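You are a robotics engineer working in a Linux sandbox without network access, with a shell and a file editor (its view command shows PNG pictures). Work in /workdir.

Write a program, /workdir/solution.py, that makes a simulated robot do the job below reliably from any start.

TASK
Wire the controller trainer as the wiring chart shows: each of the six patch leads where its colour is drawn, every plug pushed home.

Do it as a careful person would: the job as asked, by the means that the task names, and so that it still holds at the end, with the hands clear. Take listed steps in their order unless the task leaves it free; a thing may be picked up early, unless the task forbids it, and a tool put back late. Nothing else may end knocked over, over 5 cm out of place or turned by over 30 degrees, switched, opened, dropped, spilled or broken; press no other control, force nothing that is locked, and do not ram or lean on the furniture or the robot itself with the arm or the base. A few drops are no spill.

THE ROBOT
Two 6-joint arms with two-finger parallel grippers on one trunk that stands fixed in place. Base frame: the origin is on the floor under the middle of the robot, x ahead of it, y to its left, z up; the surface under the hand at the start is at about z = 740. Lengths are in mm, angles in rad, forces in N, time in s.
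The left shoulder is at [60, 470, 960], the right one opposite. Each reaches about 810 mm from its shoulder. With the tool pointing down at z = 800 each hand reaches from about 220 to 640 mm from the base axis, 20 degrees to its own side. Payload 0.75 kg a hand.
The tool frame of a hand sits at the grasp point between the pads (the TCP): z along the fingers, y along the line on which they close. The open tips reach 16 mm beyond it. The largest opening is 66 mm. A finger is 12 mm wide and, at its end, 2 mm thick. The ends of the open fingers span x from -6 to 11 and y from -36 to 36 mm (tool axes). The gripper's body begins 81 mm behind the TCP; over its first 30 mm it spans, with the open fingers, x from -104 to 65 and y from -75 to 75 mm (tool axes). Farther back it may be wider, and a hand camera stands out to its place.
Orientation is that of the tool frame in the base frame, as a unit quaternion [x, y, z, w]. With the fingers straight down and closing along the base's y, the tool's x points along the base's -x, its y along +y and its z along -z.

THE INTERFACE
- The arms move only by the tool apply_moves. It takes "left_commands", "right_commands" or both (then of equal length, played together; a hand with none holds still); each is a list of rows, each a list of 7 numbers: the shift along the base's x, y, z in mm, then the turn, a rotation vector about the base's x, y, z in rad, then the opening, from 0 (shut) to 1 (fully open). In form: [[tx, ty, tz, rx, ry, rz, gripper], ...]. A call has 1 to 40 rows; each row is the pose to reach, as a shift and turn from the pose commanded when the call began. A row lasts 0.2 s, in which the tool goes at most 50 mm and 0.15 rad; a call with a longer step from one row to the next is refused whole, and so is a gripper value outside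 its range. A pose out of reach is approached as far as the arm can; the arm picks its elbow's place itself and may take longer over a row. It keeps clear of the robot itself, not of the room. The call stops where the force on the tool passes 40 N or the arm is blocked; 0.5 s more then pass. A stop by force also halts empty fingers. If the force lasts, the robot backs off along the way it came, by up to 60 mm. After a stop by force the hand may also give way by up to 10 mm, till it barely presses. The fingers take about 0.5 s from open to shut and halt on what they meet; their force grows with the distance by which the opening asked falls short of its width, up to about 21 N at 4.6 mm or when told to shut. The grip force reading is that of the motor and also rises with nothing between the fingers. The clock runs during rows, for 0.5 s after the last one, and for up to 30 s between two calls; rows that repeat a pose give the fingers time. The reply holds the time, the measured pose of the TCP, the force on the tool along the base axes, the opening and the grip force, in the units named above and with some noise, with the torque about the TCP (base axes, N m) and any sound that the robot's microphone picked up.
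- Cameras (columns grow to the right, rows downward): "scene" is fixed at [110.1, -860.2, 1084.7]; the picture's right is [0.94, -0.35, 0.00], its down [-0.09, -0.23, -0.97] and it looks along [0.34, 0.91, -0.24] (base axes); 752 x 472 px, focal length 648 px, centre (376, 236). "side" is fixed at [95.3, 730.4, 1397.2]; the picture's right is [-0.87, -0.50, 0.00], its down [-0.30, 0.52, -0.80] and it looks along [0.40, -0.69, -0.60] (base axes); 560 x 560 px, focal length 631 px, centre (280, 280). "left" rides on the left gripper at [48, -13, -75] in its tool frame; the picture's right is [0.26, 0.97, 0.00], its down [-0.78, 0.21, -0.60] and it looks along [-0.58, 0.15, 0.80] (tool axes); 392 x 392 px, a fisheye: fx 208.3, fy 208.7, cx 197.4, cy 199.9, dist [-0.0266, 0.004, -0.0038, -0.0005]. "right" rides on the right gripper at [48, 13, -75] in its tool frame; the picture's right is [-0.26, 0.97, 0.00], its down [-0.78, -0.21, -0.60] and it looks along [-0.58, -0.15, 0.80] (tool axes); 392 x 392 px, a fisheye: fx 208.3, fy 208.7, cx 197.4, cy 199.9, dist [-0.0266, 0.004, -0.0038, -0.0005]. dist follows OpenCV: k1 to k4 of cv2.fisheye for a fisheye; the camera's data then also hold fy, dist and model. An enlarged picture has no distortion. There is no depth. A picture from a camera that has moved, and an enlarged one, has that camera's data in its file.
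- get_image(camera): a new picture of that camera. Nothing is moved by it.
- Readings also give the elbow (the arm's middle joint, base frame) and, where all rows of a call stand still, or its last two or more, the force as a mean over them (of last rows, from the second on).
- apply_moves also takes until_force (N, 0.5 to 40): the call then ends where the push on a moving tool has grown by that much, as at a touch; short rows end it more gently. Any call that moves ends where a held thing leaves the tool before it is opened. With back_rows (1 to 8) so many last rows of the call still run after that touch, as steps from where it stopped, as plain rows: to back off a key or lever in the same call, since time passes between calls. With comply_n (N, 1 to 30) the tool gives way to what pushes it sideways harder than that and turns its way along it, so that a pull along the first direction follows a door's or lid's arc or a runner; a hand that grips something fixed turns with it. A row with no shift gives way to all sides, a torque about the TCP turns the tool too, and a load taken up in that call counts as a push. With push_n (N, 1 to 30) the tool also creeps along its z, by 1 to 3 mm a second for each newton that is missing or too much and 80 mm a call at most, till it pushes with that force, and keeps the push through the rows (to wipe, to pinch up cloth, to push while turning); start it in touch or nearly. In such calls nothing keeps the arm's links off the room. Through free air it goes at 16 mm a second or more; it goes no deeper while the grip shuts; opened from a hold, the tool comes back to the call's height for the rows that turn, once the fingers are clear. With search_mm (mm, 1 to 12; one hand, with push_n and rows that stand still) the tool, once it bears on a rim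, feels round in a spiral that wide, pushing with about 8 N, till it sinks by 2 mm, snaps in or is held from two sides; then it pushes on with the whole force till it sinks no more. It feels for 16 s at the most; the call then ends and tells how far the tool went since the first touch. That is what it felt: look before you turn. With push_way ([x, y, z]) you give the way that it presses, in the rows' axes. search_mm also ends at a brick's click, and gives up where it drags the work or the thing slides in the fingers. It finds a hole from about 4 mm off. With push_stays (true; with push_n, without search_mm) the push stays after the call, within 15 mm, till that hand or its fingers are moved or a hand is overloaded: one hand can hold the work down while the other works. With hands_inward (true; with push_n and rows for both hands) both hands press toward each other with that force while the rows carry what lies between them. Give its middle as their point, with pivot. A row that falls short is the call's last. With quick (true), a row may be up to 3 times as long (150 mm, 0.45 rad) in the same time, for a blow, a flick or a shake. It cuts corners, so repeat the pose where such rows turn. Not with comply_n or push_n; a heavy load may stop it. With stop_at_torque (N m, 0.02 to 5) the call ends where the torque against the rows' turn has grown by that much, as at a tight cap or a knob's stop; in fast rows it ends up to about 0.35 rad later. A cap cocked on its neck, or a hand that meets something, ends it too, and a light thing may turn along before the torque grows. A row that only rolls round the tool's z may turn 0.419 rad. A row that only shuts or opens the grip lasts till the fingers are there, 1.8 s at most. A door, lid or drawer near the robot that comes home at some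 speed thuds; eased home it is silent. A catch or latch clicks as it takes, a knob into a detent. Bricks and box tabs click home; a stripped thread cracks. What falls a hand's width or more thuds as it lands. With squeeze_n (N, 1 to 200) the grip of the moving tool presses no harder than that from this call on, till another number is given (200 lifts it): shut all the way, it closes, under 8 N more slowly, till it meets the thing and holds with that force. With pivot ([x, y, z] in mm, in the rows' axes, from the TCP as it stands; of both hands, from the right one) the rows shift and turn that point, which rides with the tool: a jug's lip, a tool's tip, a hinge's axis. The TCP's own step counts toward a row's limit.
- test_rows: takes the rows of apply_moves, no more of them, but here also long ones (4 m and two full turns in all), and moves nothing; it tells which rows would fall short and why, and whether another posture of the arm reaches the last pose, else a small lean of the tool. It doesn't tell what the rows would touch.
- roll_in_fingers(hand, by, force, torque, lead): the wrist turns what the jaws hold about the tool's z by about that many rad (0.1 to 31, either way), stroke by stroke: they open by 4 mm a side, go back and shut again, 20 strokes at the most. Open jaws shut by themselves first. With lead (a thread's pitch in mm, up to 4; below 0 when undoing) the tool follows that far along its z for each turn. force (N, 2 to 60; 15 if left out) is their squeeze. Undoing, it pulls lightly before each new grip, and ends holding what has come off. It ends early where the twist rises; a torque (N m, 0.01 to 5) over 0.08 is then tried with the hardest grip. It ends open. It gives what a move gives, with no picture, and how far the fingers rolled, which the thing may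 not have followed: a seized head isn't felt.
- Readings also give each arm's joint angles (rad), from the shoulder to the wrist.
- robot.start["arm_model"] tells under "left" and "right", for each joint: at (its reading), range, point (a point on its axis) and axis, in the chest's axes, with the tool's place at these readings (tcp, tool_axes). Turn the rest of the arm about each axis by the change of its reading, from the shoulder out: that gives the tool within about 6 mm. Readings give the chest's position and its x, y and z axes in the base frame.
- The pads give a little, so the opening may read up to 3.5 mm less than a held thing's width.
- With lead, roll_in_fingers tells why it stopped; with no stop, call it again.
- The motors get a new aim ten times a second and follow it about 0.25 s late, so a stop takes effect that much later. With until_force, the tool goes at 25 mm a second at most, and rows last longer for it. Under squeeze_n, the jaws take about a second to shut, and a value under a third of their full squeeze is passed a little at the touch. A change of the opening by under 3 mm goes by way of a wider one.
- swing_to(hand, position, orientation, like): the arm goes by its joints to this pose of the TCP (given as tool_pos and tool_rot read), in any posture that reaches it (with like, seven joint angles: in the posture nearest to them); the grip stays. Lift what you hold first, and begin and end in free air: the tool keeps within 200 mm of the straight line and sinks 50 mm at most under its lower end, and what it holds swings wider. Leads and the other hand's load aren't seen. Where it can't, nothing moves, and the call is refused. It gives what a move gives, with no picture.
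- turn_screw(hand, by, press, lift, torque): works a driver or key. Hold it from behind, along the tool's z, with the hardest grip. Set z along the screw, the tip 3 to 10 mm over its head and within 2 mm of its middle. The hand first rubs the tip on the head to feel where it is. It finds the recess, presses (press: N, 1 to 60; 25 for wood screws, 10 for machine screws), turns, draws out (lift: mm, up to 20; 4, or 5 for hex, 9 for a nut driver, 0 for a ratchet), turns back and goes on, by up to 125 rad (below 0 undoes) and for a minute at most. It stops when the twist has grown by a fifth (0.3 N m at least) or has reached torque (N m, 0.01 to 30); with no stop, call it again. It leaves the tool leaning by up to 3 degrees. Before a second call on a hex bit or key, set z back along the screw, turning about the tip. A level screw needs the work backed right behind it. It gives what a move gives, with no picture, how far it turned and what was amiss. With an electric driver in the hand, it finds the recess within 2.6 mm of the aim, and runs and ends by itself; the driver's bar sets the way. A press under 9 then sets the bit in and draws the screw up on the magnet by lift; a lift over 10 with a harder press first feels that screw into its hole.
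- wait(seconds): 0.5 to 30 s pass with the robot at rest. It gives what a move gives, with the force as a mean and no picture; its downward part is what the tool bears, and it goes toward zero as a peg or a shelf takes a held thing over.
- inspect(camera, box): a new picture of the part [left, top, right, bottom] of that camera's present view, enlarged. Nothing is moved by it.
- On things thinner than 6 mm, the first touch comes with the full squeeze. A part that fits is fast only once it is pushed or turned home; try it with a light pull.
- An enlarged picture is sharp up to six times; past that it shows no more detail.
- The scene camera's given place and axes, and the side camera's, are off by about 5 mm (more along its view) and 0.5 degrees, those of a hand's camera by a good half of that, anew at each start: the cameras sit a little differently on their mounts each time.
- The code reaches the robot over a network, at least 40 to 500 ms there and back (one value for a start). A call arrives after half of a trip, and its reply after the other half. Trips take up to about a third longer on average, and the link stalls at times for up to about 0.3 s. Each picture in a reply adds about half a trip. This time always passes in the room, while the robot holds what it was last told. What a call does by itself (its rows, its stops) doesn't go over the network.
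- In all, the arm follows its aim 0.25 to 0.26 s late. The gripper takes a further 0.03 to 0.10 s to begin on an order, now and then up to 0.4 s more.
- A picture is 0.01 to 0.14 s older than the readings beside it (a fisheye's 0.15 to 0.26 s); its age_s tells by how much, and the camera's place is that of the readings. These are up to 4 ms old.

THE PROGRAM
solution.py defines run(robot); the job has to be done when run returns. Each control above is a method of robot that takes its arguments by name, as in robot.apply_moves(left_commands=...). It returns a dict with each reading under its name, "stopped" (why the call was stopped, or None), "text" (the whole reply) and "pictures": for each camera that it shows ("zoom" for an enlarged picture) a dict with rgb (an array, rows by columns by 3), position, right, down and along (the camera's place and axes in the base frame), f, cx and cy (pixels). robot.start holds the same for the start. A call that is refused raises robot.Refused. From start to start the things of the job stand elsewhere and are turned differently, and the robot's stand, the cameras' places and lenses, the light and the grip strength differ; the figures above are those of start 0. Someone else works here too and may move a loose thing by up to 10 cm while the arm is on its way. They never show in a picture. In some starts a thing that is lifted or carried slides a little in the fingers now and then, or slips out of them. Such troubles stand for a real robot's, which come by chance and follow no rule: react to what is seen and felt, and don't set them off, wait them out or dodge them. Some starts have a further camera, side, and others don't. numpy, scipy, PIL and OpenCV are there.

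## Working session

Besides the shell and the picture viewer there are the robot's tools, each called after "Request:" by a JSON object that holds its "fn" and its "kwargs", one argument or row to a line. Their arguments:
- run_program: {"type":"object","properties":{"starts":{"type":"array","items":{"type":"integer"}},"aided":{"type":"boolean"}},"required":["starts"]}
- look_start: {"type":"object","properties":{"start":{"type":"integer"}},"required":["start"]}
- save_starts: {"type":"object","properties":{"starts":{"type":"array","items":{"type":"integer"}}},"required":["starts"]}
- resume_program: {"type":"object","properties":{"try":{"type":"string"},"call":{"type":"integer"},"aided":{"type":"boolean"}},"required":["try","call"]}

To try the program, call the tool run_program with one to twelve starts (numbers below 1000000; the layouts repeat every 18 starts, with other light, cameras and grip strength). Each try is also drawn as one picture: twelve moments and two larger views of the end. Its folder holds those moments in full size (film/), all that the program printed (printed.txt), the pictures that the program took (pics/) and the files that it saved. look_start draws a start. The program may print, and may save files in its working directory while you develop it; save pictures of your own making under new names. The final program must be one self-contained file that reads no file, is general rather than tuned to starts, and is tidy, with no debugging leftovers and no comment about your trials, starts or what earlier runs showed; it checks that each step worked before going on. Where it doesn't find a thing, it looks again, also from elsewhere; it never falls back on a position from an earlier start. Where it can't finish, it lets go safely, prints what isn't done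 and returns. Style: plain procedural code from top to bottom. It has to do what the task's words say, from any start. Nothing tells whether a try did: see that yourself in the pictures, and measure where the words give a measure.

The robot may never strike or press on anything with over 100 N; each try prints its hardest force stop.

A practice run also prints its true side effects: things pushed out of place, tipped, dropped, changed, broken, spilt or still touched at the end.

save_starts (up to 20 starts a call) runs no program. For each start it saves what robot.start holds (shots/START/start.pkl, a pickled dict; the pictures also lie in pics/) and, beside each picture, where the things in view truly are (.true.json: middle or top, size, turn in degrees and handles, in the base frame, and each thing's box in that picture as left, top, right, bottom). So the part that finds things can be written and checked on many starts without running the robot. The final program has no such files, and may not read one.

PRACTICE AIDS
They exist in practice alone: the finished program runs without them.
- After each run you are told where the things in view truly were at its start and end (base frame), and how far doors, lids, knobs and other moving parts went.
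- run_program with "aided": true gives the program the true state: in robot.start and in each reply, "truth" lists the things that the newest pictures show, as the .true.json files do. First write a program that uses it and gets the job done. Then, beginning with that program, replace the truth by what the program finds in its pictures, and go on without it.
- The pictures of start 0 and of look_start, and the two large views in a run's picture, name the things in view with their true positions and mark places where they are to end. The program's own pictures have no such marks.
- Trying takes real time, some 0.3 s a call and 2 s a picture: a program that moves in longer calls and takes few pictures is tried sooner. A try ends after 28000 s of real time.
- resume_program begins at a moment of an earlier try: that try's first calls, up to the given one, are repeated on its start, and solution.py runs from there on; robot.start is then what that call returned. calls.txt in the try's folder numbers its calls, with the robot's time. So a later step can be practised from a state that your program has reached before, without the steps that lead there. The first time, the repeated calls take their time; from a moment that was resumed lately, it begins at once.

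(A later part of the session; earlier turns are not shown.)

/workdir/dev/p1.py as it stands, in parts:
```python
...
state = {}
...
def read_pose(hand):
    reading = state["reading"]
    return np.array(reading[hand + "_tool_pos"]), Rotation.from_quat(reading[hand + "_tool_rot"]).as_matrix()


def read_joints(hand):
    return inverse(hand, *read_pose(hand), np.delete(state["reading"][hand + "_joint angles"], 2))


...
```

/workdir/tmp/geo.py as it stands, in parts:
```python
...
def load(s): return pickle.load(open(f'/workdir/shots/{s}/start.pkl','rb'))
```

Request:
{"fn": "run_program", "kwargs": {
  "starts": [0,2,4,7],
  "aided": true
}}

```text
start 0: the program ran to its end; ended at 913 s after 449 calls; force stops 3, the hardest at 48 N; side effects: none; picture: runs/013_start0/film.png
truly, at the start (base frame, mm): red patch lead middle [368.0, -323.0, 742.0]; red plug middle [447.0, -251.0, 746.0], turned -59.0 degrees; red plug middle [483.0, -278.0, 746.0], turned -62.0 degrees; blue patch lead middle [468.0, 337.0, 742.0]; blue plug middle [566.0, 371.0, 746.0], turned -84.0 degrees; blue plug middle [595.0, 330.0, 746.0], turned -84.0 degrees; black patch lead middle [422.0, -152.0, 742.0]; black plug middle [524.0, -172.0, 746.0], turned -116.0 degrees; black plug middle [527.0, -221.0, 746.0], turned -116.0 degrees; yellow patch lead middle [334.0, 186.0, 742.0]; yellow plug middle [427.0, 232.0, 746.0], turned -76.0 degrees; yellow plug middle [460.0, 196.0, 746.0], turned -76.0 degrees; green patch lead middle [411.0, 262.0, 742.0]; green plug middle [510.0, 279.0, 746.0], turned -86.0 degrees; green plug middle [537.0, 237.0, 746.0], turned -86.0 degrees; white patch lead middle [400.0, -366.0, 757.0]
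truly, at the end (base frame, mm): red patch lead middle [368.0, -323.0, 742.0]; red plug middle [447.0, -251.0, 746.0], turned -59.0 degrees; red plug middle [483.0, -278.0, 746.0], turned -62.0 degrees; blue patch lead middle [468.0, 337.0, 742.0]; blue plug middle [566.0, 371.0, 746.0], turned -84.0 degrees; blue plug middle [595.0, 330.0, 746.0], turned -84.0 degrees; black patch lead middle [390.0, -19.0, 772.0]; black plug middle [496.0, -150.0, 759.0], turned 58.0 degrees; black plug middle [339.0, 156.0, 746.0], turned -162.0 degrees; yellow patch lead middle [585.0, -5.0, 799.0]; yellow plug middle [563.0, 65.0, 796.0], turned 120.0 degrees; yellow plug middle [473.0, -15.0, 796.0], turned -122.0 degrees; green patch lead middle [411.0, 262.0, 742.0]; green plug middle [510.0, 279.0, 746.0], turned -86.0 degrees; green plug middle [537.0, 237.0, 746.0], turned -86.0 degrees; white patch lead middle [400.0, -366.0, 757.0]
{} 69.566916868

start 2: the program ran to its end; ended at 1171 s after 571 calls; force stops 1, the hardest at 43 N; side effects: patch black a is still touched; patch black lead is still touched; picture: runs/013_start2/film.png
truly, at the start (base frame, mm): red patch lead middle [294.0, -388.0, 742.0]; red plug middle [363.0, -311.0, 746.0], turned -54.0 degrees; red plug middle [407.0, -332.0, 746.0], turned -54.0 degrees; blue patch lead middle [490.0, 286.0, 742.0]; blue plug middle [566.0, 285.0, 746.0], turned -58.0 degrees; blue plug middle [609.0, 261.0, 746.0], turned -58.0 degrees; black patch lead middle [415.0, -220.0, 742.0]; black plug middle [518.0, -214.0, 746.0], turned -99.0 degrees; black plug middle [535.0, -260.0, 746.0], turned -99.0 degrees; yellow patch lead middle [296.0, 166.0, 742.0]; yellow plug middle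 [392.0, 204.0, 746.0], turned -81.0 degrees; yellow plug middle [423.0, 165.0, 746.0], turned -81.0 degrees; green patch lead middle [389.0, 233.0, 742.0]; green plug middle [485.0, 267.0, 746.0], turned -80.0 degrees; green plug middle [517.0, 229.0, 746.0], turned -80.0 degrees; white patch lead middle [386.0, -370.0, 747.0]
truly, at the end (base frame, mm): red patch lead middle [294.0, -388.0, 742.0]; red plug middle [363.0, -311.0, 746.0], turned -54.0 degrees; red plug middle [407.0, -332.0, 746.0], turned -54.0 degrees; blue patch lead middle [490.0, 286.0, 742.0]; blue plug middle [566.0, 285.0, 746.0], turned -58.0 degrees; blue plug middle [609.0, 261.0, 746.0], turned -58.0 degrees; black patch lead middle [426.0, -6.0, 905.0]; black plug middle [432.0, 29.0, 812.0], turned 54.0 degrees; black plug middle [427.0, 42.0, 806.0], turned -45.0 degrees; yellow patch lead middle [443.0, -33.0, 789.0]; yellow plug middle [507.0, -21.0, 799.0], turned -89.0 degrees; yellow plug middle [324.0, 57.0, 750.0], turned -154.0 degrees; green patch lead middle [353.0, 249.0, 743.0]; green plug middle [485.0, 267.0, 746.0], turned -83.0 degrees; green plug middle [434.0, 190.0, 746.0], turned -87.0 degrees; white patch lead middle [386.0, -370.0, 747.0]
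{} 81.526437429

start 4: the program ran to its end; ended at 571 s after 314 calls; force stops 0; side effects: none; picture: runs/013_start4/film.png
truly, at the start (base frame, mm): red patch lead middle [256.0, -202.0, 742.0]; red plug middle [359.0, -193.0, 746.0], turned -98.0 degrees; red plug middle [377.0, -239.0, 746.0], turned -98.0 degrees; blue patch lead middle [428.0, 387.0, 742.0]; blue plug middle [528.0, 365.0, 746.0], turned -112.0 degrees; blue plug middle [534.0, 316.0, 746.0], turned -112.0 degrees; black patch lead middle [264.0, -129.0, 742.0]; black plug middle [366.0, -110.0, 746.0], turned -92.0 degrees; black plug middle [388.0, -154.0, 746.0], turned -92.0 degrees; yellow patch lead middle [337.0, 273.0, 742.0]; yellow plug middle [436.0, 301.0, 746.0], turned -87.0 degrees; yellow plug middle [463.0, 259.0, 746.0], turned -87.0 degrees; green patch lead middle [265.0, 384.0, 742.0]; green plug middle [368.0, 383.0, 746.0], turned -103.0 degrees; green plug middle [382.0, 336.0, 746.0], turned -103.0 degrees; white patch lead middle [286.0, -358.0, 742.0]
truly, at the end (base frame, mm): red patch lead middle [256.0, -202.0, 742.0]; red plug middle [359.0, -193.0, 746.0], turned -98.0 degrees; red plug middle [377.0, -239.0, 746.0], turned -98.0 degrees; blue patch lead middle [428.0, 387.0, 742.0]; blue plug middle [528.0, 365.0, 746.0], turned -112.0 degrees; blue plug middle [534.0, 316.0, 746.0], turned -112.0 degrees; black patch lead middle [264.0, -129.0, 742.0]; black plug middle [366.0, -110.0, 746.0], turned -92.0 degrees; black plug middle [388.0, -154.0, 746.0], turned -92.0 degrees; yellow patch lead middle [368.0, 167.0, 805.0]; yellow plug middle [345.0, 96.0, 805.0], turned -73.0 degrees; yellow plug middle [473.0,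 255.0, 750.0], turned 110.0 degrees; green patch lead middle [265.0, 384.0, 742.0]; green plug middle [368.0, 383.0, 746.0], turned -103.0 degrees; green plug middle [382.0, 336.0, 746.0], turned -103.0 degrees; white patch lead middle [286.0, -358.0, 742.0]
{8: 'yellow'} 45.510664169

start 7: the program ran to its end; ended at 1215 s after 545 calls; force stops 1, the hardest at 40 N; side effects: none; picture: runs/013_start7/film.png
truly, at the start (base frame, mm): red patch lead middle [274.0, -164.0, 742.0]; red plug middle [376.0, -181.0, 746.0], turned -113.0 degrees; red plug middle [381.0, -230.0, 746.0], turned -113.0 degrees; blue patch lead middle [396.0, 451.0, 742.0]; blue plug middle [498.0, 480.0, 746.0], turned -86.0 degrees; blue plug middle [519.0, 441.0, 746.0], turned -85.0 degrees; black patch lead middle [462.0, -150.0, 742.0]; black plug middle [555.0, -105.0, 746.0], turned -77.0 degrees; black plug middle [588.0, -141.0, 746.0], turned -77.0 degrees; yellow patch lead middle [362.0, 255.0, 742.0]; yellow plug middle [461.0, 284.0, 746.0], turned -87.0 degrees; yellow plug middle [488.0, 242.0, 746.0], turned -87.0 degrees; green patch lead middle [450.0, 379.0, 743.0]; green plug middle [546.0, 344.0, 746.0], turned -122.0 degrees; green plug middle [544.0, 294.0, 746.0], turned -123.0 degrees; white patch lead middle [431.0, -280.0, 742.0]
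truly, at the end (base frame, mm): red patch lead middle [274.0, -164.0, 742.0]; red plug middle [376.0, -181.0, 746.0], turned -113.0 degrees; red plug middle [381.0, -230.0, 746.0], turned -113.0 degrees; blue patch lead middle [396.0, 451.0, 742.0]; blue plug middle [498.0, 480.0, 746.0], turned -86.0 degrees; blue plug middle [519.0, 441.0, 746.0], turned -85.0 degrees; black patch lead middle [482.0, -4.0, 806.0]; black plug middle [564.0, -85.0, 751.0], turned 68.0 degrees; black plug middle [525.0, 31.0, 797.0], turned 151.0 degrees; yellow patch lead middle [366.0, 94.0, 784.0]; yellow plug middle [323.0, 158.0, 746.0], turned 147.0 degrees; yellow plug middle [416.0, 86.0, 809.0], turned 121.0 degrees; green patch lead middle [450.0, 379.0, 743.0]; green plug middle [546.0, 344.0, 746.0], turned -122.0 degrees; green plug middle [544.0, 294.0, 746.0], turned -123.0 degrees; white patch lead middle [431.0, -280.0, 742.0]
{} 91.600694261
```

```bash
cd /workdir; head -75 runs/013_start4/log.txt | cut -c1-260
```

```text
[32 113s] trainer True [392.3  76.6 789.8] 0.21794272253779967 r0.84/12 r0.96/10 r0.96/11 r0.97/10 r0.98/9 r0.99/12 r0.99/11 l0.97/11 l0.97/10 l0.98/12 l0.97/10 l0.98/12 l0.97/10
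[37 128s] {'red': [0, 6], 'blue': [1, 9], 'yellow': [2, 8], 'black': [3, 7], 'white': [4, 11], 'green': [5, 10]} NOTE ('chart', np.float32(0.71), array([623.,  -2., 887.]), array([ 4., 60.])) NOTE ('chart', np.float32(0.74), array([624.,  -1., 885.]), array([ 
[57 187s] {'red': [([358.0, -195.0], -10), ([376.0, -242.0], -10)], 'blue': [([530.0, 362.0], -20), ([536.0, 313.0], -20)], 'yellow': [([434.0, 298.0], 0), ([461.0, 257.0], 0)], 'black': [([388.0, -156.0], 0), ([365.0, -111.0], 0)], 'white': [([409.0, -365.0],
[57 187s] ===== surveyed
[60 192s #1] confirm yellow 0.96 [435.6 298.6 742.3] 2.0 0.0
[61 192s #2] confirm yellow 0.94 [461.5 256.  742. ] 2.0 -0.0
[61 192s] plan yellow 2 {'left': np.float64(0.2977881936760326), 'right': np.float64(0.7876769939042558)} 0.8 left [ 51.   0. 180.]
[66 207s #3] confirm yellow 0.99 [437.  298.8 745.1] 2.0 0.02
[68 210s #4] confirm yellow 1.0 [436.8 298.9 745.6] 2.0 0.01
[70 214s] down [-0.6 -4.5  0.8] [-0.6  0.7  0.2]
[71 216s] grip 10.8 [26.8 -0.  33.3] 50.0
[73 218s #5] held 1.0 [27.9 -1.2 31.9] 51.2 -1.3
[73 218s] bearing left 2 0.3 28.0
[77 233s #6] socket 1.0 3.6 [ 0.3 -0.1 -0.7] [ 0.3 -1.1  0. ]
[78 233s #7] held 0.8 [28.5 -0.7 31.4] 52.9 -0.3
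[78 233s] aim 45 [-0.5 -1.1 46.2] [-1.8 -0.2]
[80 236s #8] socket 1.0 3.7 [ 0.4  0.2 -0.8] [ 0.4 -0.9  0. ]
[81 236s #9] held 0.89 [28.7 -1.  28.4] 48.4 0.7
[81 236s] aim 20 [-1.8 -1.2 24.5] [3.8 2.8]
[83 239s #10] socket 0.66 3.3 [ 0.2 -0.2 -0.6] [ 0.3 -0.9  0.1]
[84 239s #11] held 0.79 [29.7 -1.5 27.3] 52.0 -0.5
[84 239s] aim 6 [-1.2 -0.7  5.9] [-2.6 -2.6]
[86 242s #12] socket 0.59 3.2 [ 0.2 -0.1 -1.1] [ 0.4 -0.7  0.2]
[87 242s #13] held 0.75 [32.9 -2.1 20.6] 57.7 0.8
[87 242s] aim 5 [-6.1 -4.6  5.2] [-5.7 -1.6]
[89 245s #14] socket 0.78 3.3 [ 0.5  0.1 -0.8] [ 0.4 -0.7  0.1]
[90 245s #15] held 0.72 [35.2 -4.1 -0.5] 57.0 3.7
[90 245s] aim 5 [-15.6 -10.4  14.7] [-1.   2.9]
[92 248s #16] socket 0.75 3.1 [ 0.7  0.  -0.8] [ 0.3 -0.6  0.2]
[93 248s #17] held 0.65 [37.6 -3.4  1.4] 61.4 6.9
[93 248s] aim 5 [-3.7 -5.8  8.4] [-4.3  0.8]
[94 260s] push [ 6.3 -0.8  7.4] ["left joints allow a turn about the tool's z of: [5.236, -0.698]", 'the left tool went since the first touch: [8.6, 5.1, -1.1]']
[98 265s] ===== yellow 2 False
[101 271s #18] confirm yellow 0.88 [464.9  92.3 795.2] -127.0 0.01
[102 271s #19] confirm yellow 0.8 [467.1 242.4 742.5] 25.0 0.71
[102 271s] plan yellow 2 {'left': np.float64(0.2977881936760326), 'right': np.float64(0.7876769939042558)} 2.4 left [ 56.   9. 180.]
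[106 279s #20] confirm yellow 0.83 [464.5  90.5 794.4] -127.0 0.01
[108 282s #21] confirm yellow 0.92 [464.8  90.4 794.8] -127.0 0.0
[110 286s] down [-2.1  0.1  0.3] [ 0.2  0.1 -0.2]
[111 288s] grip 11.5 [28.9  0.  34. ] 56.0
[113 290s #22] held 0.69 [33.8 -1.2 26.7] 75.9 -2.4
[113 290s] bearing left 2 inf 0.0
[117 295s] ===== yellow 2 False
[120 298s #23] confirm yellow 0.89 [453.6  89.5 789.7] -142.0 0.0
[123 303s #24] confirm yellow 0.91 [472.7 244.4 741.9] 16.0 -0.23
[123 303s] plan yellow 2 {'left': np.float64(0.2977881936760326), 'right': np.float64(0.7876769939042558)} inf left [ 46. -17. 180.]
[123 303s] move 3.3 left [90.  0.  0.] [380.3 256.2 745.9] -100.0
[127 315s #25] confirm yellow 0.89 [453.9  90.1 794.3] -142.0 0.04
[129 318s #26] confirm yellow 0.9 [453.5  89.9 794.2] -142.0 0.04
[131 323s] down [-0.3  1.   0.4] [-0.2 -0.1 -0. ]
[132 324s] grip 11.5 [-34.9  -0.   11. ] -90.0
[139 339s] ===== yellow 2 False
[142 343s #27] confirm yellow 0.94 [471.9 252.9 740.1] -12.0 0.02
[145 347s #28] confirm yellow 0.98 [379.8 252.1 747.5] -105.0 -0.04
[145 347s] plan yellow 8 {'left': np.float64(0.25376081949177043), 'right': np.float64(0.38303835927723756)} 0.3 left [ 51.   0. 180.]
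[149 360s #29] confirm yellow 0.9 [380.  251.1 746.4] -105.0 -0.01
[151 363s #30] confirm yellow 0.92 [380.4 251.  746.6] -105.0 -0.01
[153 367s] down [-2.5  0.5  0.4] [ 0.5  0.1 -0.5]
[154 369s] grip 11.5 [28.7  0.  34. ] 51.0
[156 371s #31] held 0.92 [29.1  0.3 38.5] 53.2 0.7
[156 371s] bearing left 8 0.3 37.0
[159 380s #32] socket 1.0 6.3 [ 0.4  0.3 -0.9] [ 0.4 -0.3  0.2]
[160 380s #33] held 0.75 [29.2 -0.4 38.1] 52.7 -0.7
[160 380s] aim 45 [-0.9 -3.  50.1] [ 1.6 -1.4]
[162 384s #34] socket 1.0 5.4 [ 0.6  0.4 -0.8] [ 0.4 -0.3  0.2]
[163 384s #35] held 0.95 [31.5 -1.5 27.1] 46.8 0.3
[163 384s] aim 20 [-6.5 -5.9 23.9] [4.4 4.2]
[165 387s #36] socket 0.94 4.7 [ 0.1 -0.2 -1.1] [ 0.4 -0.3  0. ]
[166 387s #37] held 0.93 [29.4 -0.3 37. ] 52.0 -0.1
[166 387s] aim 6 [ 5.6  7.2 -1.7] [-4.  -2.8]
[168 390s #38] socket 1.0 5.2 [ 0.3 -0.1 -1. ] [ 0.4 -0.3  0.2]
[169 390s #39] held 0.84 [32.  -1.7 24.3] 78.2 -1.9
[169 390s] aim 5 [-10.   -7.2  13.5] [-19.1 -16.7]
[171 393s #40] socket 0.47 1.8 [ 0.5  0.1 -1. ] [ 0.3 -0.4 -0. ]
[172 393s #41] held 0.75 [31.2 -2.  31.7] 53.3 -2.2
```

```bash
cd /workdir/dev; python dbg.py 013_start4 4-15
```

```text
(no output)
```

View /workdir/tmp/a.png

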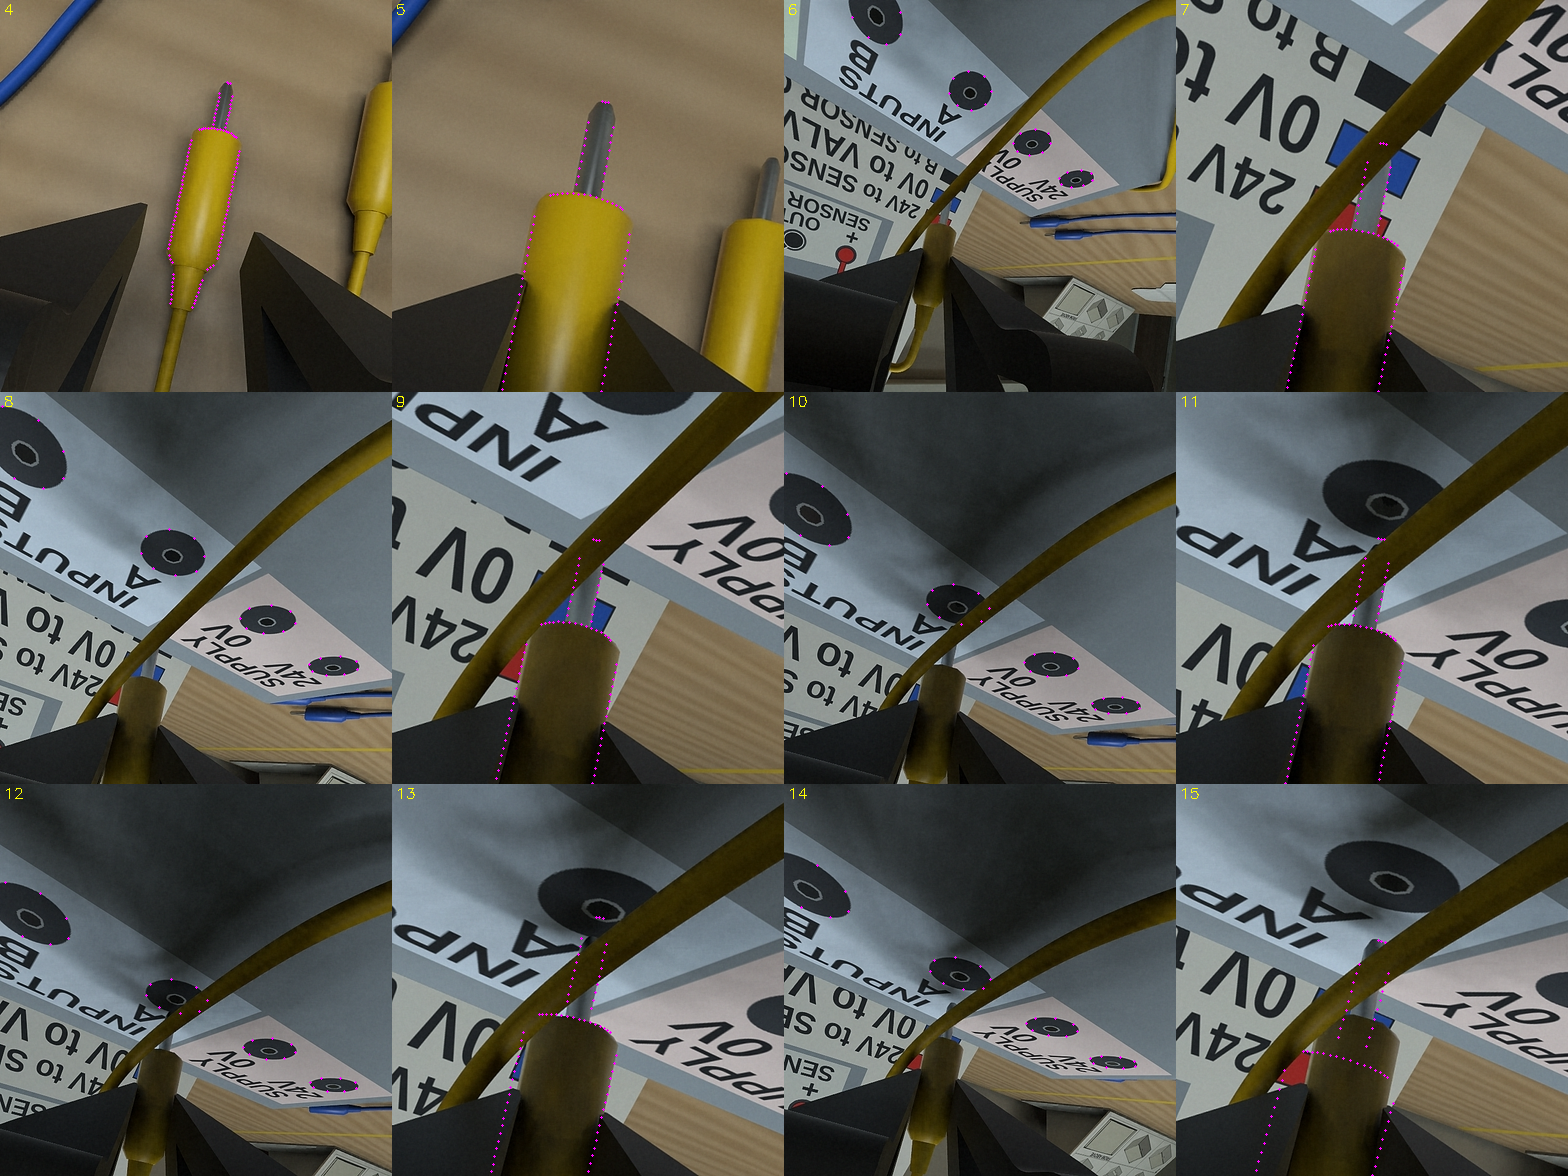

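```bash
cd /workdir/dev; ls ../runs/013_start4/dbg | grep shot; tail -n +76 ../runs/013_start4/log.txt | cut -c1-220; python dbg.py 013_start4 shots
```

```text
shot_0097_scene_yellow2.jpg
shot_0098_side_yellow2.jpg
shot_0116_scene_yellow2.jpg
shot_0117_side_yellow2.jpg
shot_0138_scene_yellow2.jpg
shot_0139_side_yellow2.jpg
shot_0179_scene_yellow8.jpg
shot_0180_side_yellow8.jpg
shot_0201_scene_black3.jpg
shot_0202_side_black3.jpg
shot_0224_scene_black3.jpg
shot_0225_side_black3.jpg
shot_0247_scene_black3.jpg
shot_0248_side_black3.jpg
shot_0269_scene_black7.jpg
shot_0270_side_black7.jpg
shot_0291_scene_black7.jpg
shot_0292_side_black7.jpg
shot_0313_scene_black7.jpg
shot_0314_side_black7.jpg
[172 393s] aim 5 [7.5 1.4 4.4] [19.5 13.4]
[174 396s #42] socket 0.94 5.1 [ 0.2 -0.  -1.3] [ 0.3 -0.3  0.2]
[175 396s #43] held 0.85 [30.  -0.2 36.6] 54.3 0.2
[175 396s] aim 5 [ 2.9  4.7 -0.8] [-2.1  2. ]
[176 404s] STOPPED stopped in row 3 (left hand): it sank and bears again, or is held from two sides; the commanded pose is now the measured one
[176 404s] push [  2.1   1.9 -15.1] ["left joints allow a turn about the tool's z of: [5.236, -0.698]", 'the left tool went since the first touch: [-1.6, 0.6, -12.8]', 'heard: snap', 'stopped in row 3 (left hand): it san
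[180 408s] ===== yellow 8 True
[185 423s #44] confirm black 0.98 [ 363.3 -111.7  744.4] -2.0 -0.02 NOTE joint path
[186 423s #45] confirm black 0.95 [ 385.2 -156.1  744.6] -3.0 -0.01
[186 423s] plan black 3 {'left': np.float64(0.3334364765316879), 'right': np.float64(0.4927709308651794)} 0.7 right [ 51.   0. 180.]
[191 438s #46] confirm black 0.99 [ 387.1 -155.9  745.3] -2.0 -0.01
[193 439s #47] confirm black 1.0 [ 387.1 -156.3  745.2] -2.0 -0.01
[197 443s] down [-40.9   2.3  60.9] [-1.6  0.1 -0.3]
[198 445s] grip 0.0 [ 21.   -0.  106.3] 51.0
[202 449s] ===== black 3 False
[205 452s #48] confirm black 1.0 [ 363.1 -112.   744.7] -3.0 -0.03
[206 452s #49] confirm black 0.21 [348.7  47.8 796. ] -2.0 0.1
[207 452s #50] confirm black 0.21 [447.   14.1 795.8] -171.0 0.01
[210 457s #51] confirm black 0.95 [ 386.5 -155.4  741.5] -3.0 -0.01
[210 457s] plan black 3 {'left': np.float64(0.3334364765316879), 'right': np.float64(0.4927709308651794)} 0.8 right [ 51.   0. 180.]
[214 463s #52] confirm black 0.99 [ 387.  -156.4  745.5] -2.0 -0.01
[216 464s #53] confirm black 0.97 [ 387.  -156.4  745.5] -2.0 -0.01
[220 468s] down [-42.3  -3.4  63.2] [-0.1  0.6  0. ]
[221 470s] grip 0.0 [ 19.3  -0.  109. ] 50.0
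[225 474s] ===== black 3 False
[228 477s #54] confirm black 0.99 [ 363.2 -111.8  744. ] -2.0 -0.03
[229 477s #55] confirm black 0.16 [349.6  47.4 795.5] 164.0 -0.04
[230 477s #56] confirm black 0.2 [446.5  14.3 795.9] -171.0 0.01
[233 482s #57] confirm black 0.95 [ 386.2 -155.8  742.4] -3.0 -0.01
[233 482s] plan black 3 {'left': np.float64(0.3334364765316879), 'right': np.float64(0.4927709308651794)} 0.7 right [ 51.   0. 180.]
[237 488s #58] confirm black 0.99 [ 386.9 -156.1  745.2] -2.0 -0.01
[239 489s #59] confirm black 1.0 [ 386.8 -156.1  745.3] -2.0 -0.01
[243 493s] down [-43.   -4.3  64.5] [-0.2  0.8  0.1]
[244 494s] grip 0.0 [ 18.5  -0.  111.1] 50.0
[248 498s] ===== black 3 False
[251 502s #60] confirm black 1.0 [ 363.8 -111.7  744.9] -2.0 -0.03
[252 502s #61] confirm black 0.24 [348.3  47.4 795.6] 8.0 -0.03
[255 506s #62] confirm black 0.96 [ 385.9 -155.6  742.8] -3.0 -0.01
[255 506s] plan black 7 {'left': np.float64(0.25937435927329594), 'right': np.float64(1.7618898285801465)} 2.0 right [ 51.   0. 180.]
[259 512s #63] confirm black 0.99 [ 386.9 -156.2  745.5] -2.0 -0.01
[261 513s #64] confirm black 0.99 [ 386.8 -156.1  745.1] -2.0 -0.01
[265 517s] down [-44.2  -2.5  65.4] [ 0.2  0.8 -0.1]
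[266 518s] grip 0.0 [ 18.8  -0.  112.7] 50.0
[270 522s] ===== black 7 False
[273 526s #65] confirm black 1.0 [ 363.  -111.7  744.4] -2.0 -0.04
[274 526s #66] confirm black 0 [349.4  55.3 795.9] -90.0 0.0
[277 530s #67] confirm black 0.96 [ 386.3 -155.6  742. ] -3.0 -0.02
[277 530s] plan black 7 {'left': np.float64(0.25937435927329594), 'right': np.float64(1.7618898285801465)} 2.0 right [ 51.   0. 180.]
[281 535s #68] confirm black 0.99 [ 387.  -156.1  745.6] -2.0 -0.01
[283 537s #69] confirm black 0.99 [ 387.1 -156.3  745.3] -2.0 -0.01
[287 541s] down [-44.2  -3.5  63.7] [ 0.2  0.4 -0.1]
[288 542s] grip 0.0 [ 21.  -0. 111.] 51.0
[292 546s] ===== black 7 False
[295 550s #70] confirm black 0.99 [ 363.4 -112.   743.9] -2.0 -0.03
[296 550s #71] confirm black 0.16 [348.9  48.4 796.2] -7.0 0.03
[299 554s #72] confirm black 0.96 [ 386.2 -155.5  741.3] -2.0 -0.01
[299 554s] plan black 7 {'left': np.float64(0.25937435927329594), 'right': np.float64(1.7618898285801465)} 2.0 right [ 51.   0. 180.]
[303 560s #73] confirm black 1.0 [ 386.7 -156.2  745.4] -2.0 -0.01
[305 561s #74] confirm black 1.0 [ 386.9 -156.1  745.3] -2.0 -0.01
[309 565s] down [-41.6  -7.6  63.1] [ 0.3  0.6 -0.1]
[310 567s] grip 0.0 [ 19.5  -0.  108.8] 51.0
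[314 571s] ===== black 7 False
```

View /workdir/tmp/a.png

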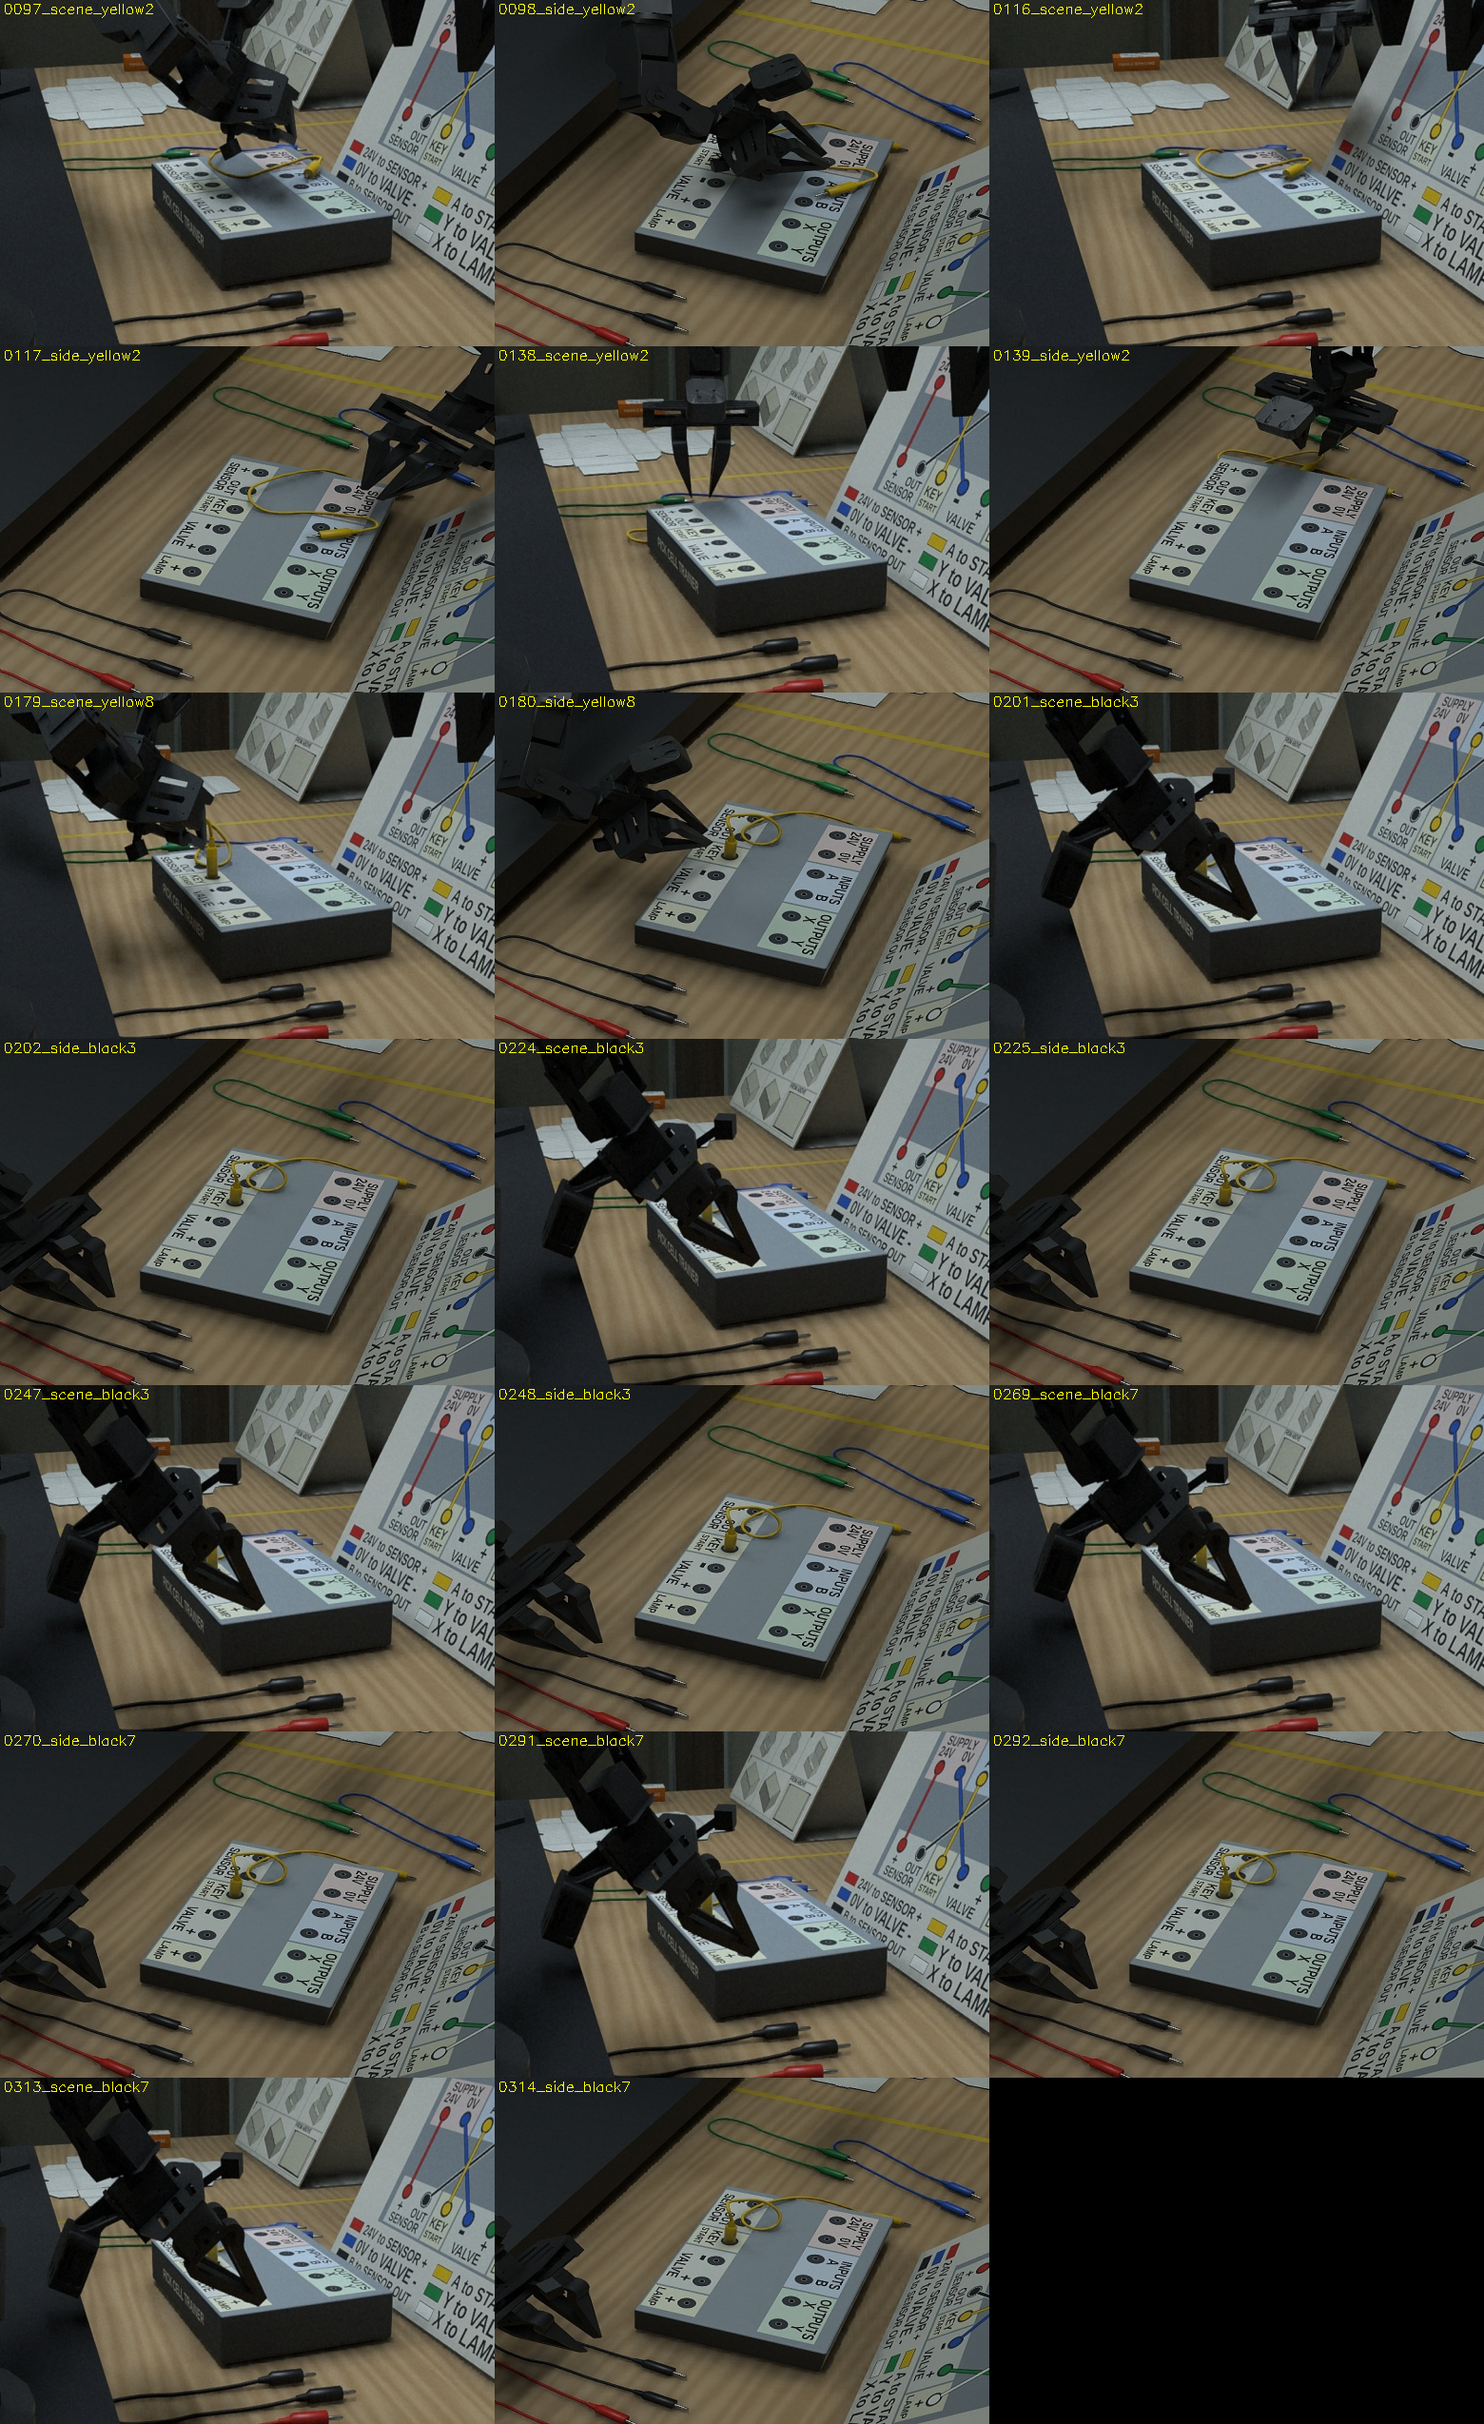

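```bash
cd /workdir/dev; cat > calls.py <<'EOF'
import sys,pickle,glob
from p1 import *
np.set_printoptions(precision=2,suppress=True,linewidth=220)
st,log=pickle.load(open(glob.glob(f'/workdir/runs/{sys.argv[1]}*')[0]+'/calls.pkl','rb'))
for i in range(int(sys.argv[2])-1,int(sys.argv[3])):
    name,kw,r=log[i]
    if 'left_tool_pos' not in r: continue
    h='left' if 'left_commands' in kw else 'right'; state['reading']=r; rows=np.array(kw.get(h+'_commands',[[0]*7]))
    print(i+1,h[0],len(rows),rows[-1,:3].round(),read_pose(h)[0].round(),read_joints(h),np.round(r[h+'_ft_force']),r[h+'_gripper_width'],[x[:230] for x in r['text'].split('\n') if not x.startswith(('left_','right_','chest','time_s','left joints','right joints'))])
EOF
python calls.py 013_start4 187 200; grep -h -E "down|STOPPED" ../runs/013_start[027]/log.txt | cut -c1-200
```

```text
187 r 2 [0. 0. 0.] [ 381. -150.  961.] [0.6  0.25 1.64 0.48 1.14 1.48] [-1. -1. -1.] 23.2 []
188 r 40 [ -51.  -14. -165.] [ 331. -160.  817.] [ 1.14  0.41  2.07 -1.02  0.74 -1.12] [1. 1. 1.] 23.2 ["right hand out of reach, approached as far as the arm can: row 40 (row 40: the arm would meet the robot's body; short by 15.0 mm and 0.0 rad)"]
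189 r 4 [2. 4. 7.] [ 330. -161.  815.] [ 1.14  0.41  2.07 -1.01  0.74 -1.12] [-1. -1. -0.] 23.2 []
190 r 8 [ 15.  -1. -27.] [ 333. -158.  814.] [ 1.13  0.42  2.07 -1.05  0.73 -1.09] [-0. -0.  3.] 23.2 ["right hand out of reach, approached as far as the arm can: row 1 (row 1: the arm would meet the robot's body; short by 3.0 mm and 0.0 rad)"]
192 r 11 [ 27.  -4. -42.] [ 333. -158.  814.] [ 1.13  0.42  2.07 -1.05  0.73 -1.09] [-0.  1.  2.] 23.2 ["right hand out of reach, approached as far as the arm can: row 1 (row 1: the arm would meet the robot's body; short by 12.0 mm and 0.0 rad)"]
194 r 12 [ 31.  -4. -47.] [ 333. -158.  814.] [ 1.13  0.42  2.07 -1.05  0.73 -1.09] [-2. -0.  4.] 23.2 ["right hand out of reach, approached as far as the arm can: row 1 (row 1: the arm would meet the robot's body; short by 11.0 mm and 0.0 rad)"]
195 r 17 [ 42.  -5. -64.] [ 333. -159.  814.] [ 1.13  0.42  2.07 -1.05  0.72 -1.09] [-0.  1.  5.] 23.2 ["right hand out of reach, approached as far as the arm can: row 1 (row 1: the arm would meet the robot's body; short by 11.0 mm and 0.0 rad)"]
196 r 17 [ 42.  -5. -64.] [ 333. -159.  814.] [ 1.13  0.42  2.07 -1.04  0.73 -1.09] [-0. -1.  5.] 23.2 ["right hand out of reach, approached as far as the arm can: row 1 (row 1: the arm would meet the robot's body; short by 10.0 mm and 0.0 rad)"]
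197 r 17 [ 42.  -5. -64.] [ 333. -159.  814.] [ 1.13  0.42  2.07 -1.04  0.73 -1.09] [-1. -1.  5.] 23.2 ["right hand out of reach, approached as far as the arm can: row 1 (row 1: the arm would meet the robot's body; short by 10.0 mm and 0.0 rad)"]
198 r 2 [0. 0. 0.] [ 333. -159.  813.] [ 1.13  0.42  2.07 -1.04  0.73 -1.09] [-1. -1.  4.] 0.0 []
199 r 2 [0. 0. 0.] [ 333. -159.  813.] [ 1.13  0.42  2.07 -1.04  0.73 -1.09] [-0.  2.  4.] 22.9 []
200 r 9 [-23.   2.  37.] [ 311. -161.  843.] [ 1.18  0.32  2.09 -0.93  0.8  -1.18] [ 0.  1. -0.] 22.9 []
[74 220s] down [-2.3 -0.7  1.1] [-0.4  0.2  0.3]
[150 361s] STOPPED stopped in row 4 (left hand): the force on the tool passed its limit at 41 N (the readings are from after the stop); the commanded pose is now the measured one
[150 361s] down [ 5.3 -5.   2.3] [-1.   0.2 -0.1]
[174 404s] down [-2.6 -0.1  1.8] [-0.2 -0.3 -0.1]
[236 506s] down [-3.6  1.1 -0.8] [0.  0.2 0.3]
[292 608s] down [1.  2.1 1.4] [ 0.5  0.5 -0. ]
[315 650s] STOPPED stopped in row 3 (left hand): it sank and bears again, or is held from two sides; the commanded pose is now the measured one
[338 690s] down [-1.5  1.4  1.5] [0.5 0.2 0.4]
[355 726s] STOPPED stopped in row 3 (left hand): it sank and bears again, or is held from two sides; the commanded pose is now the measured one
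[384 775s] down [-0.9  3.3  1.6] [ 0.6 -0.5 -0.3]
[411 837s] STOPPED stopped in row 3 (left hand): the force on the tool passed its limit at 43 N (the readings are from after the stop); the commanded pose is now the measured one
[412 838s] down [-0.5 -1.8  1.6] [-0.2 -0.6 -0.3]
[440 897s] STOPPED stopped in row 3 (left hand): the force on the tool passed its limit at 48 N (the readings are from after the stop); the commanded pose is now the measured one
[441 898s] down [-0.3 -4.3  1.7] [-0.6 -0.7 -0.4]
[72 233s] down [-1.6 -1.2  0.2] [-0.   0.3 -0.4]
[93 278s] STOPPED stopped in row 3 (left hand): it sank and bears again, or is held from two sides; the commanded pose is now the measured one
[127 337s] down [ 0.8 -1.6  0.6] [-0.2  0.5  0.3]
[150 382s] STOPPED stopped in row 3 (right hand): it sank and bears again, or is held from two sides; the commanded pose is now the measured one
[170 423s] down [-2.6 -0.9  0.7] [-0.4 -0.2  0.3]
[193 466s] STOPPED stopped in row 3 (right hand): it sank and bears again, or is held from two sides; the commanded pose is now the measured one
[212 506s] down [ 2.1 -1.5  0.7] [-0.2 -0.3 -0.5]
[234 551s] down [-1.2 -0.1  1.2] [-0.1 -0.2  0.1]
[256 595s] down [ 1.1 -0.   0.9] [-0.1  0.3  0.2]
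[278 643s] down [0.7 1.  0.3] [0.4 0.4 0.1]
[298 673s] STOPPED stopped in row 5 (right hand): the force on the tool passed its limit at 43 N (the readings are from after the stop); the commanded pose is now the measured one
[331 734s] down [ 3.6 -1.5  2.8] [-0.3  0.4 -0.5]
[385 822s] down [ 0.1 -0.7  1.3] [-0.3  0.   0.1]
[427 902s] down [-1.9 -0.3  1.1] [-0.2  0.1  0. ]
[441 927s] STOPPED stopped in row 3 (right hand): it sank and bears again, or is held from two sides; the commanded pose is now the measured one
[489 1018s] down [1.3 0.  1.3] [ 0.3  0.  -0.2]
[543 1118s] down [-3.   0.8  0.1] [ 0.1 -0.3 -0.1]
[74 252s] down [ 0.  -0.  -2.2] [-0.1  0.   0. ]
[119 344s] down [-1.   0.2 -2.4] [-0.  -0.3  0.2]
[139 386s] down [-1.6 -0.4 -3.6] [-0.   0.1  0.2]
[177 460s] down [ 0.6 -1.3 -3.1] [ 0.3  0.1 -0.1]
[206 529s] down [ 0.3 -0.9 -3.3] [-0.3  0.1  0. ]
[260 636s] down [-2.2 -1.6 -0.7] [-0.2 -0.1  0.1]
[274 671s] STOPPED stopped in row 3 (right hand): it sank and bears again, or is held from two sides; the commanded pose is now the measured one
[294 713s] down [-1.4  1.5 -1.8] [ 0.5 -0.1  0.1]
[314 744s] STOPPED stopped in row 4 (right hand): the force on the tool passed its limit at 40 N (the readings are from after the stop); the commanded pose is now the measured one
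```

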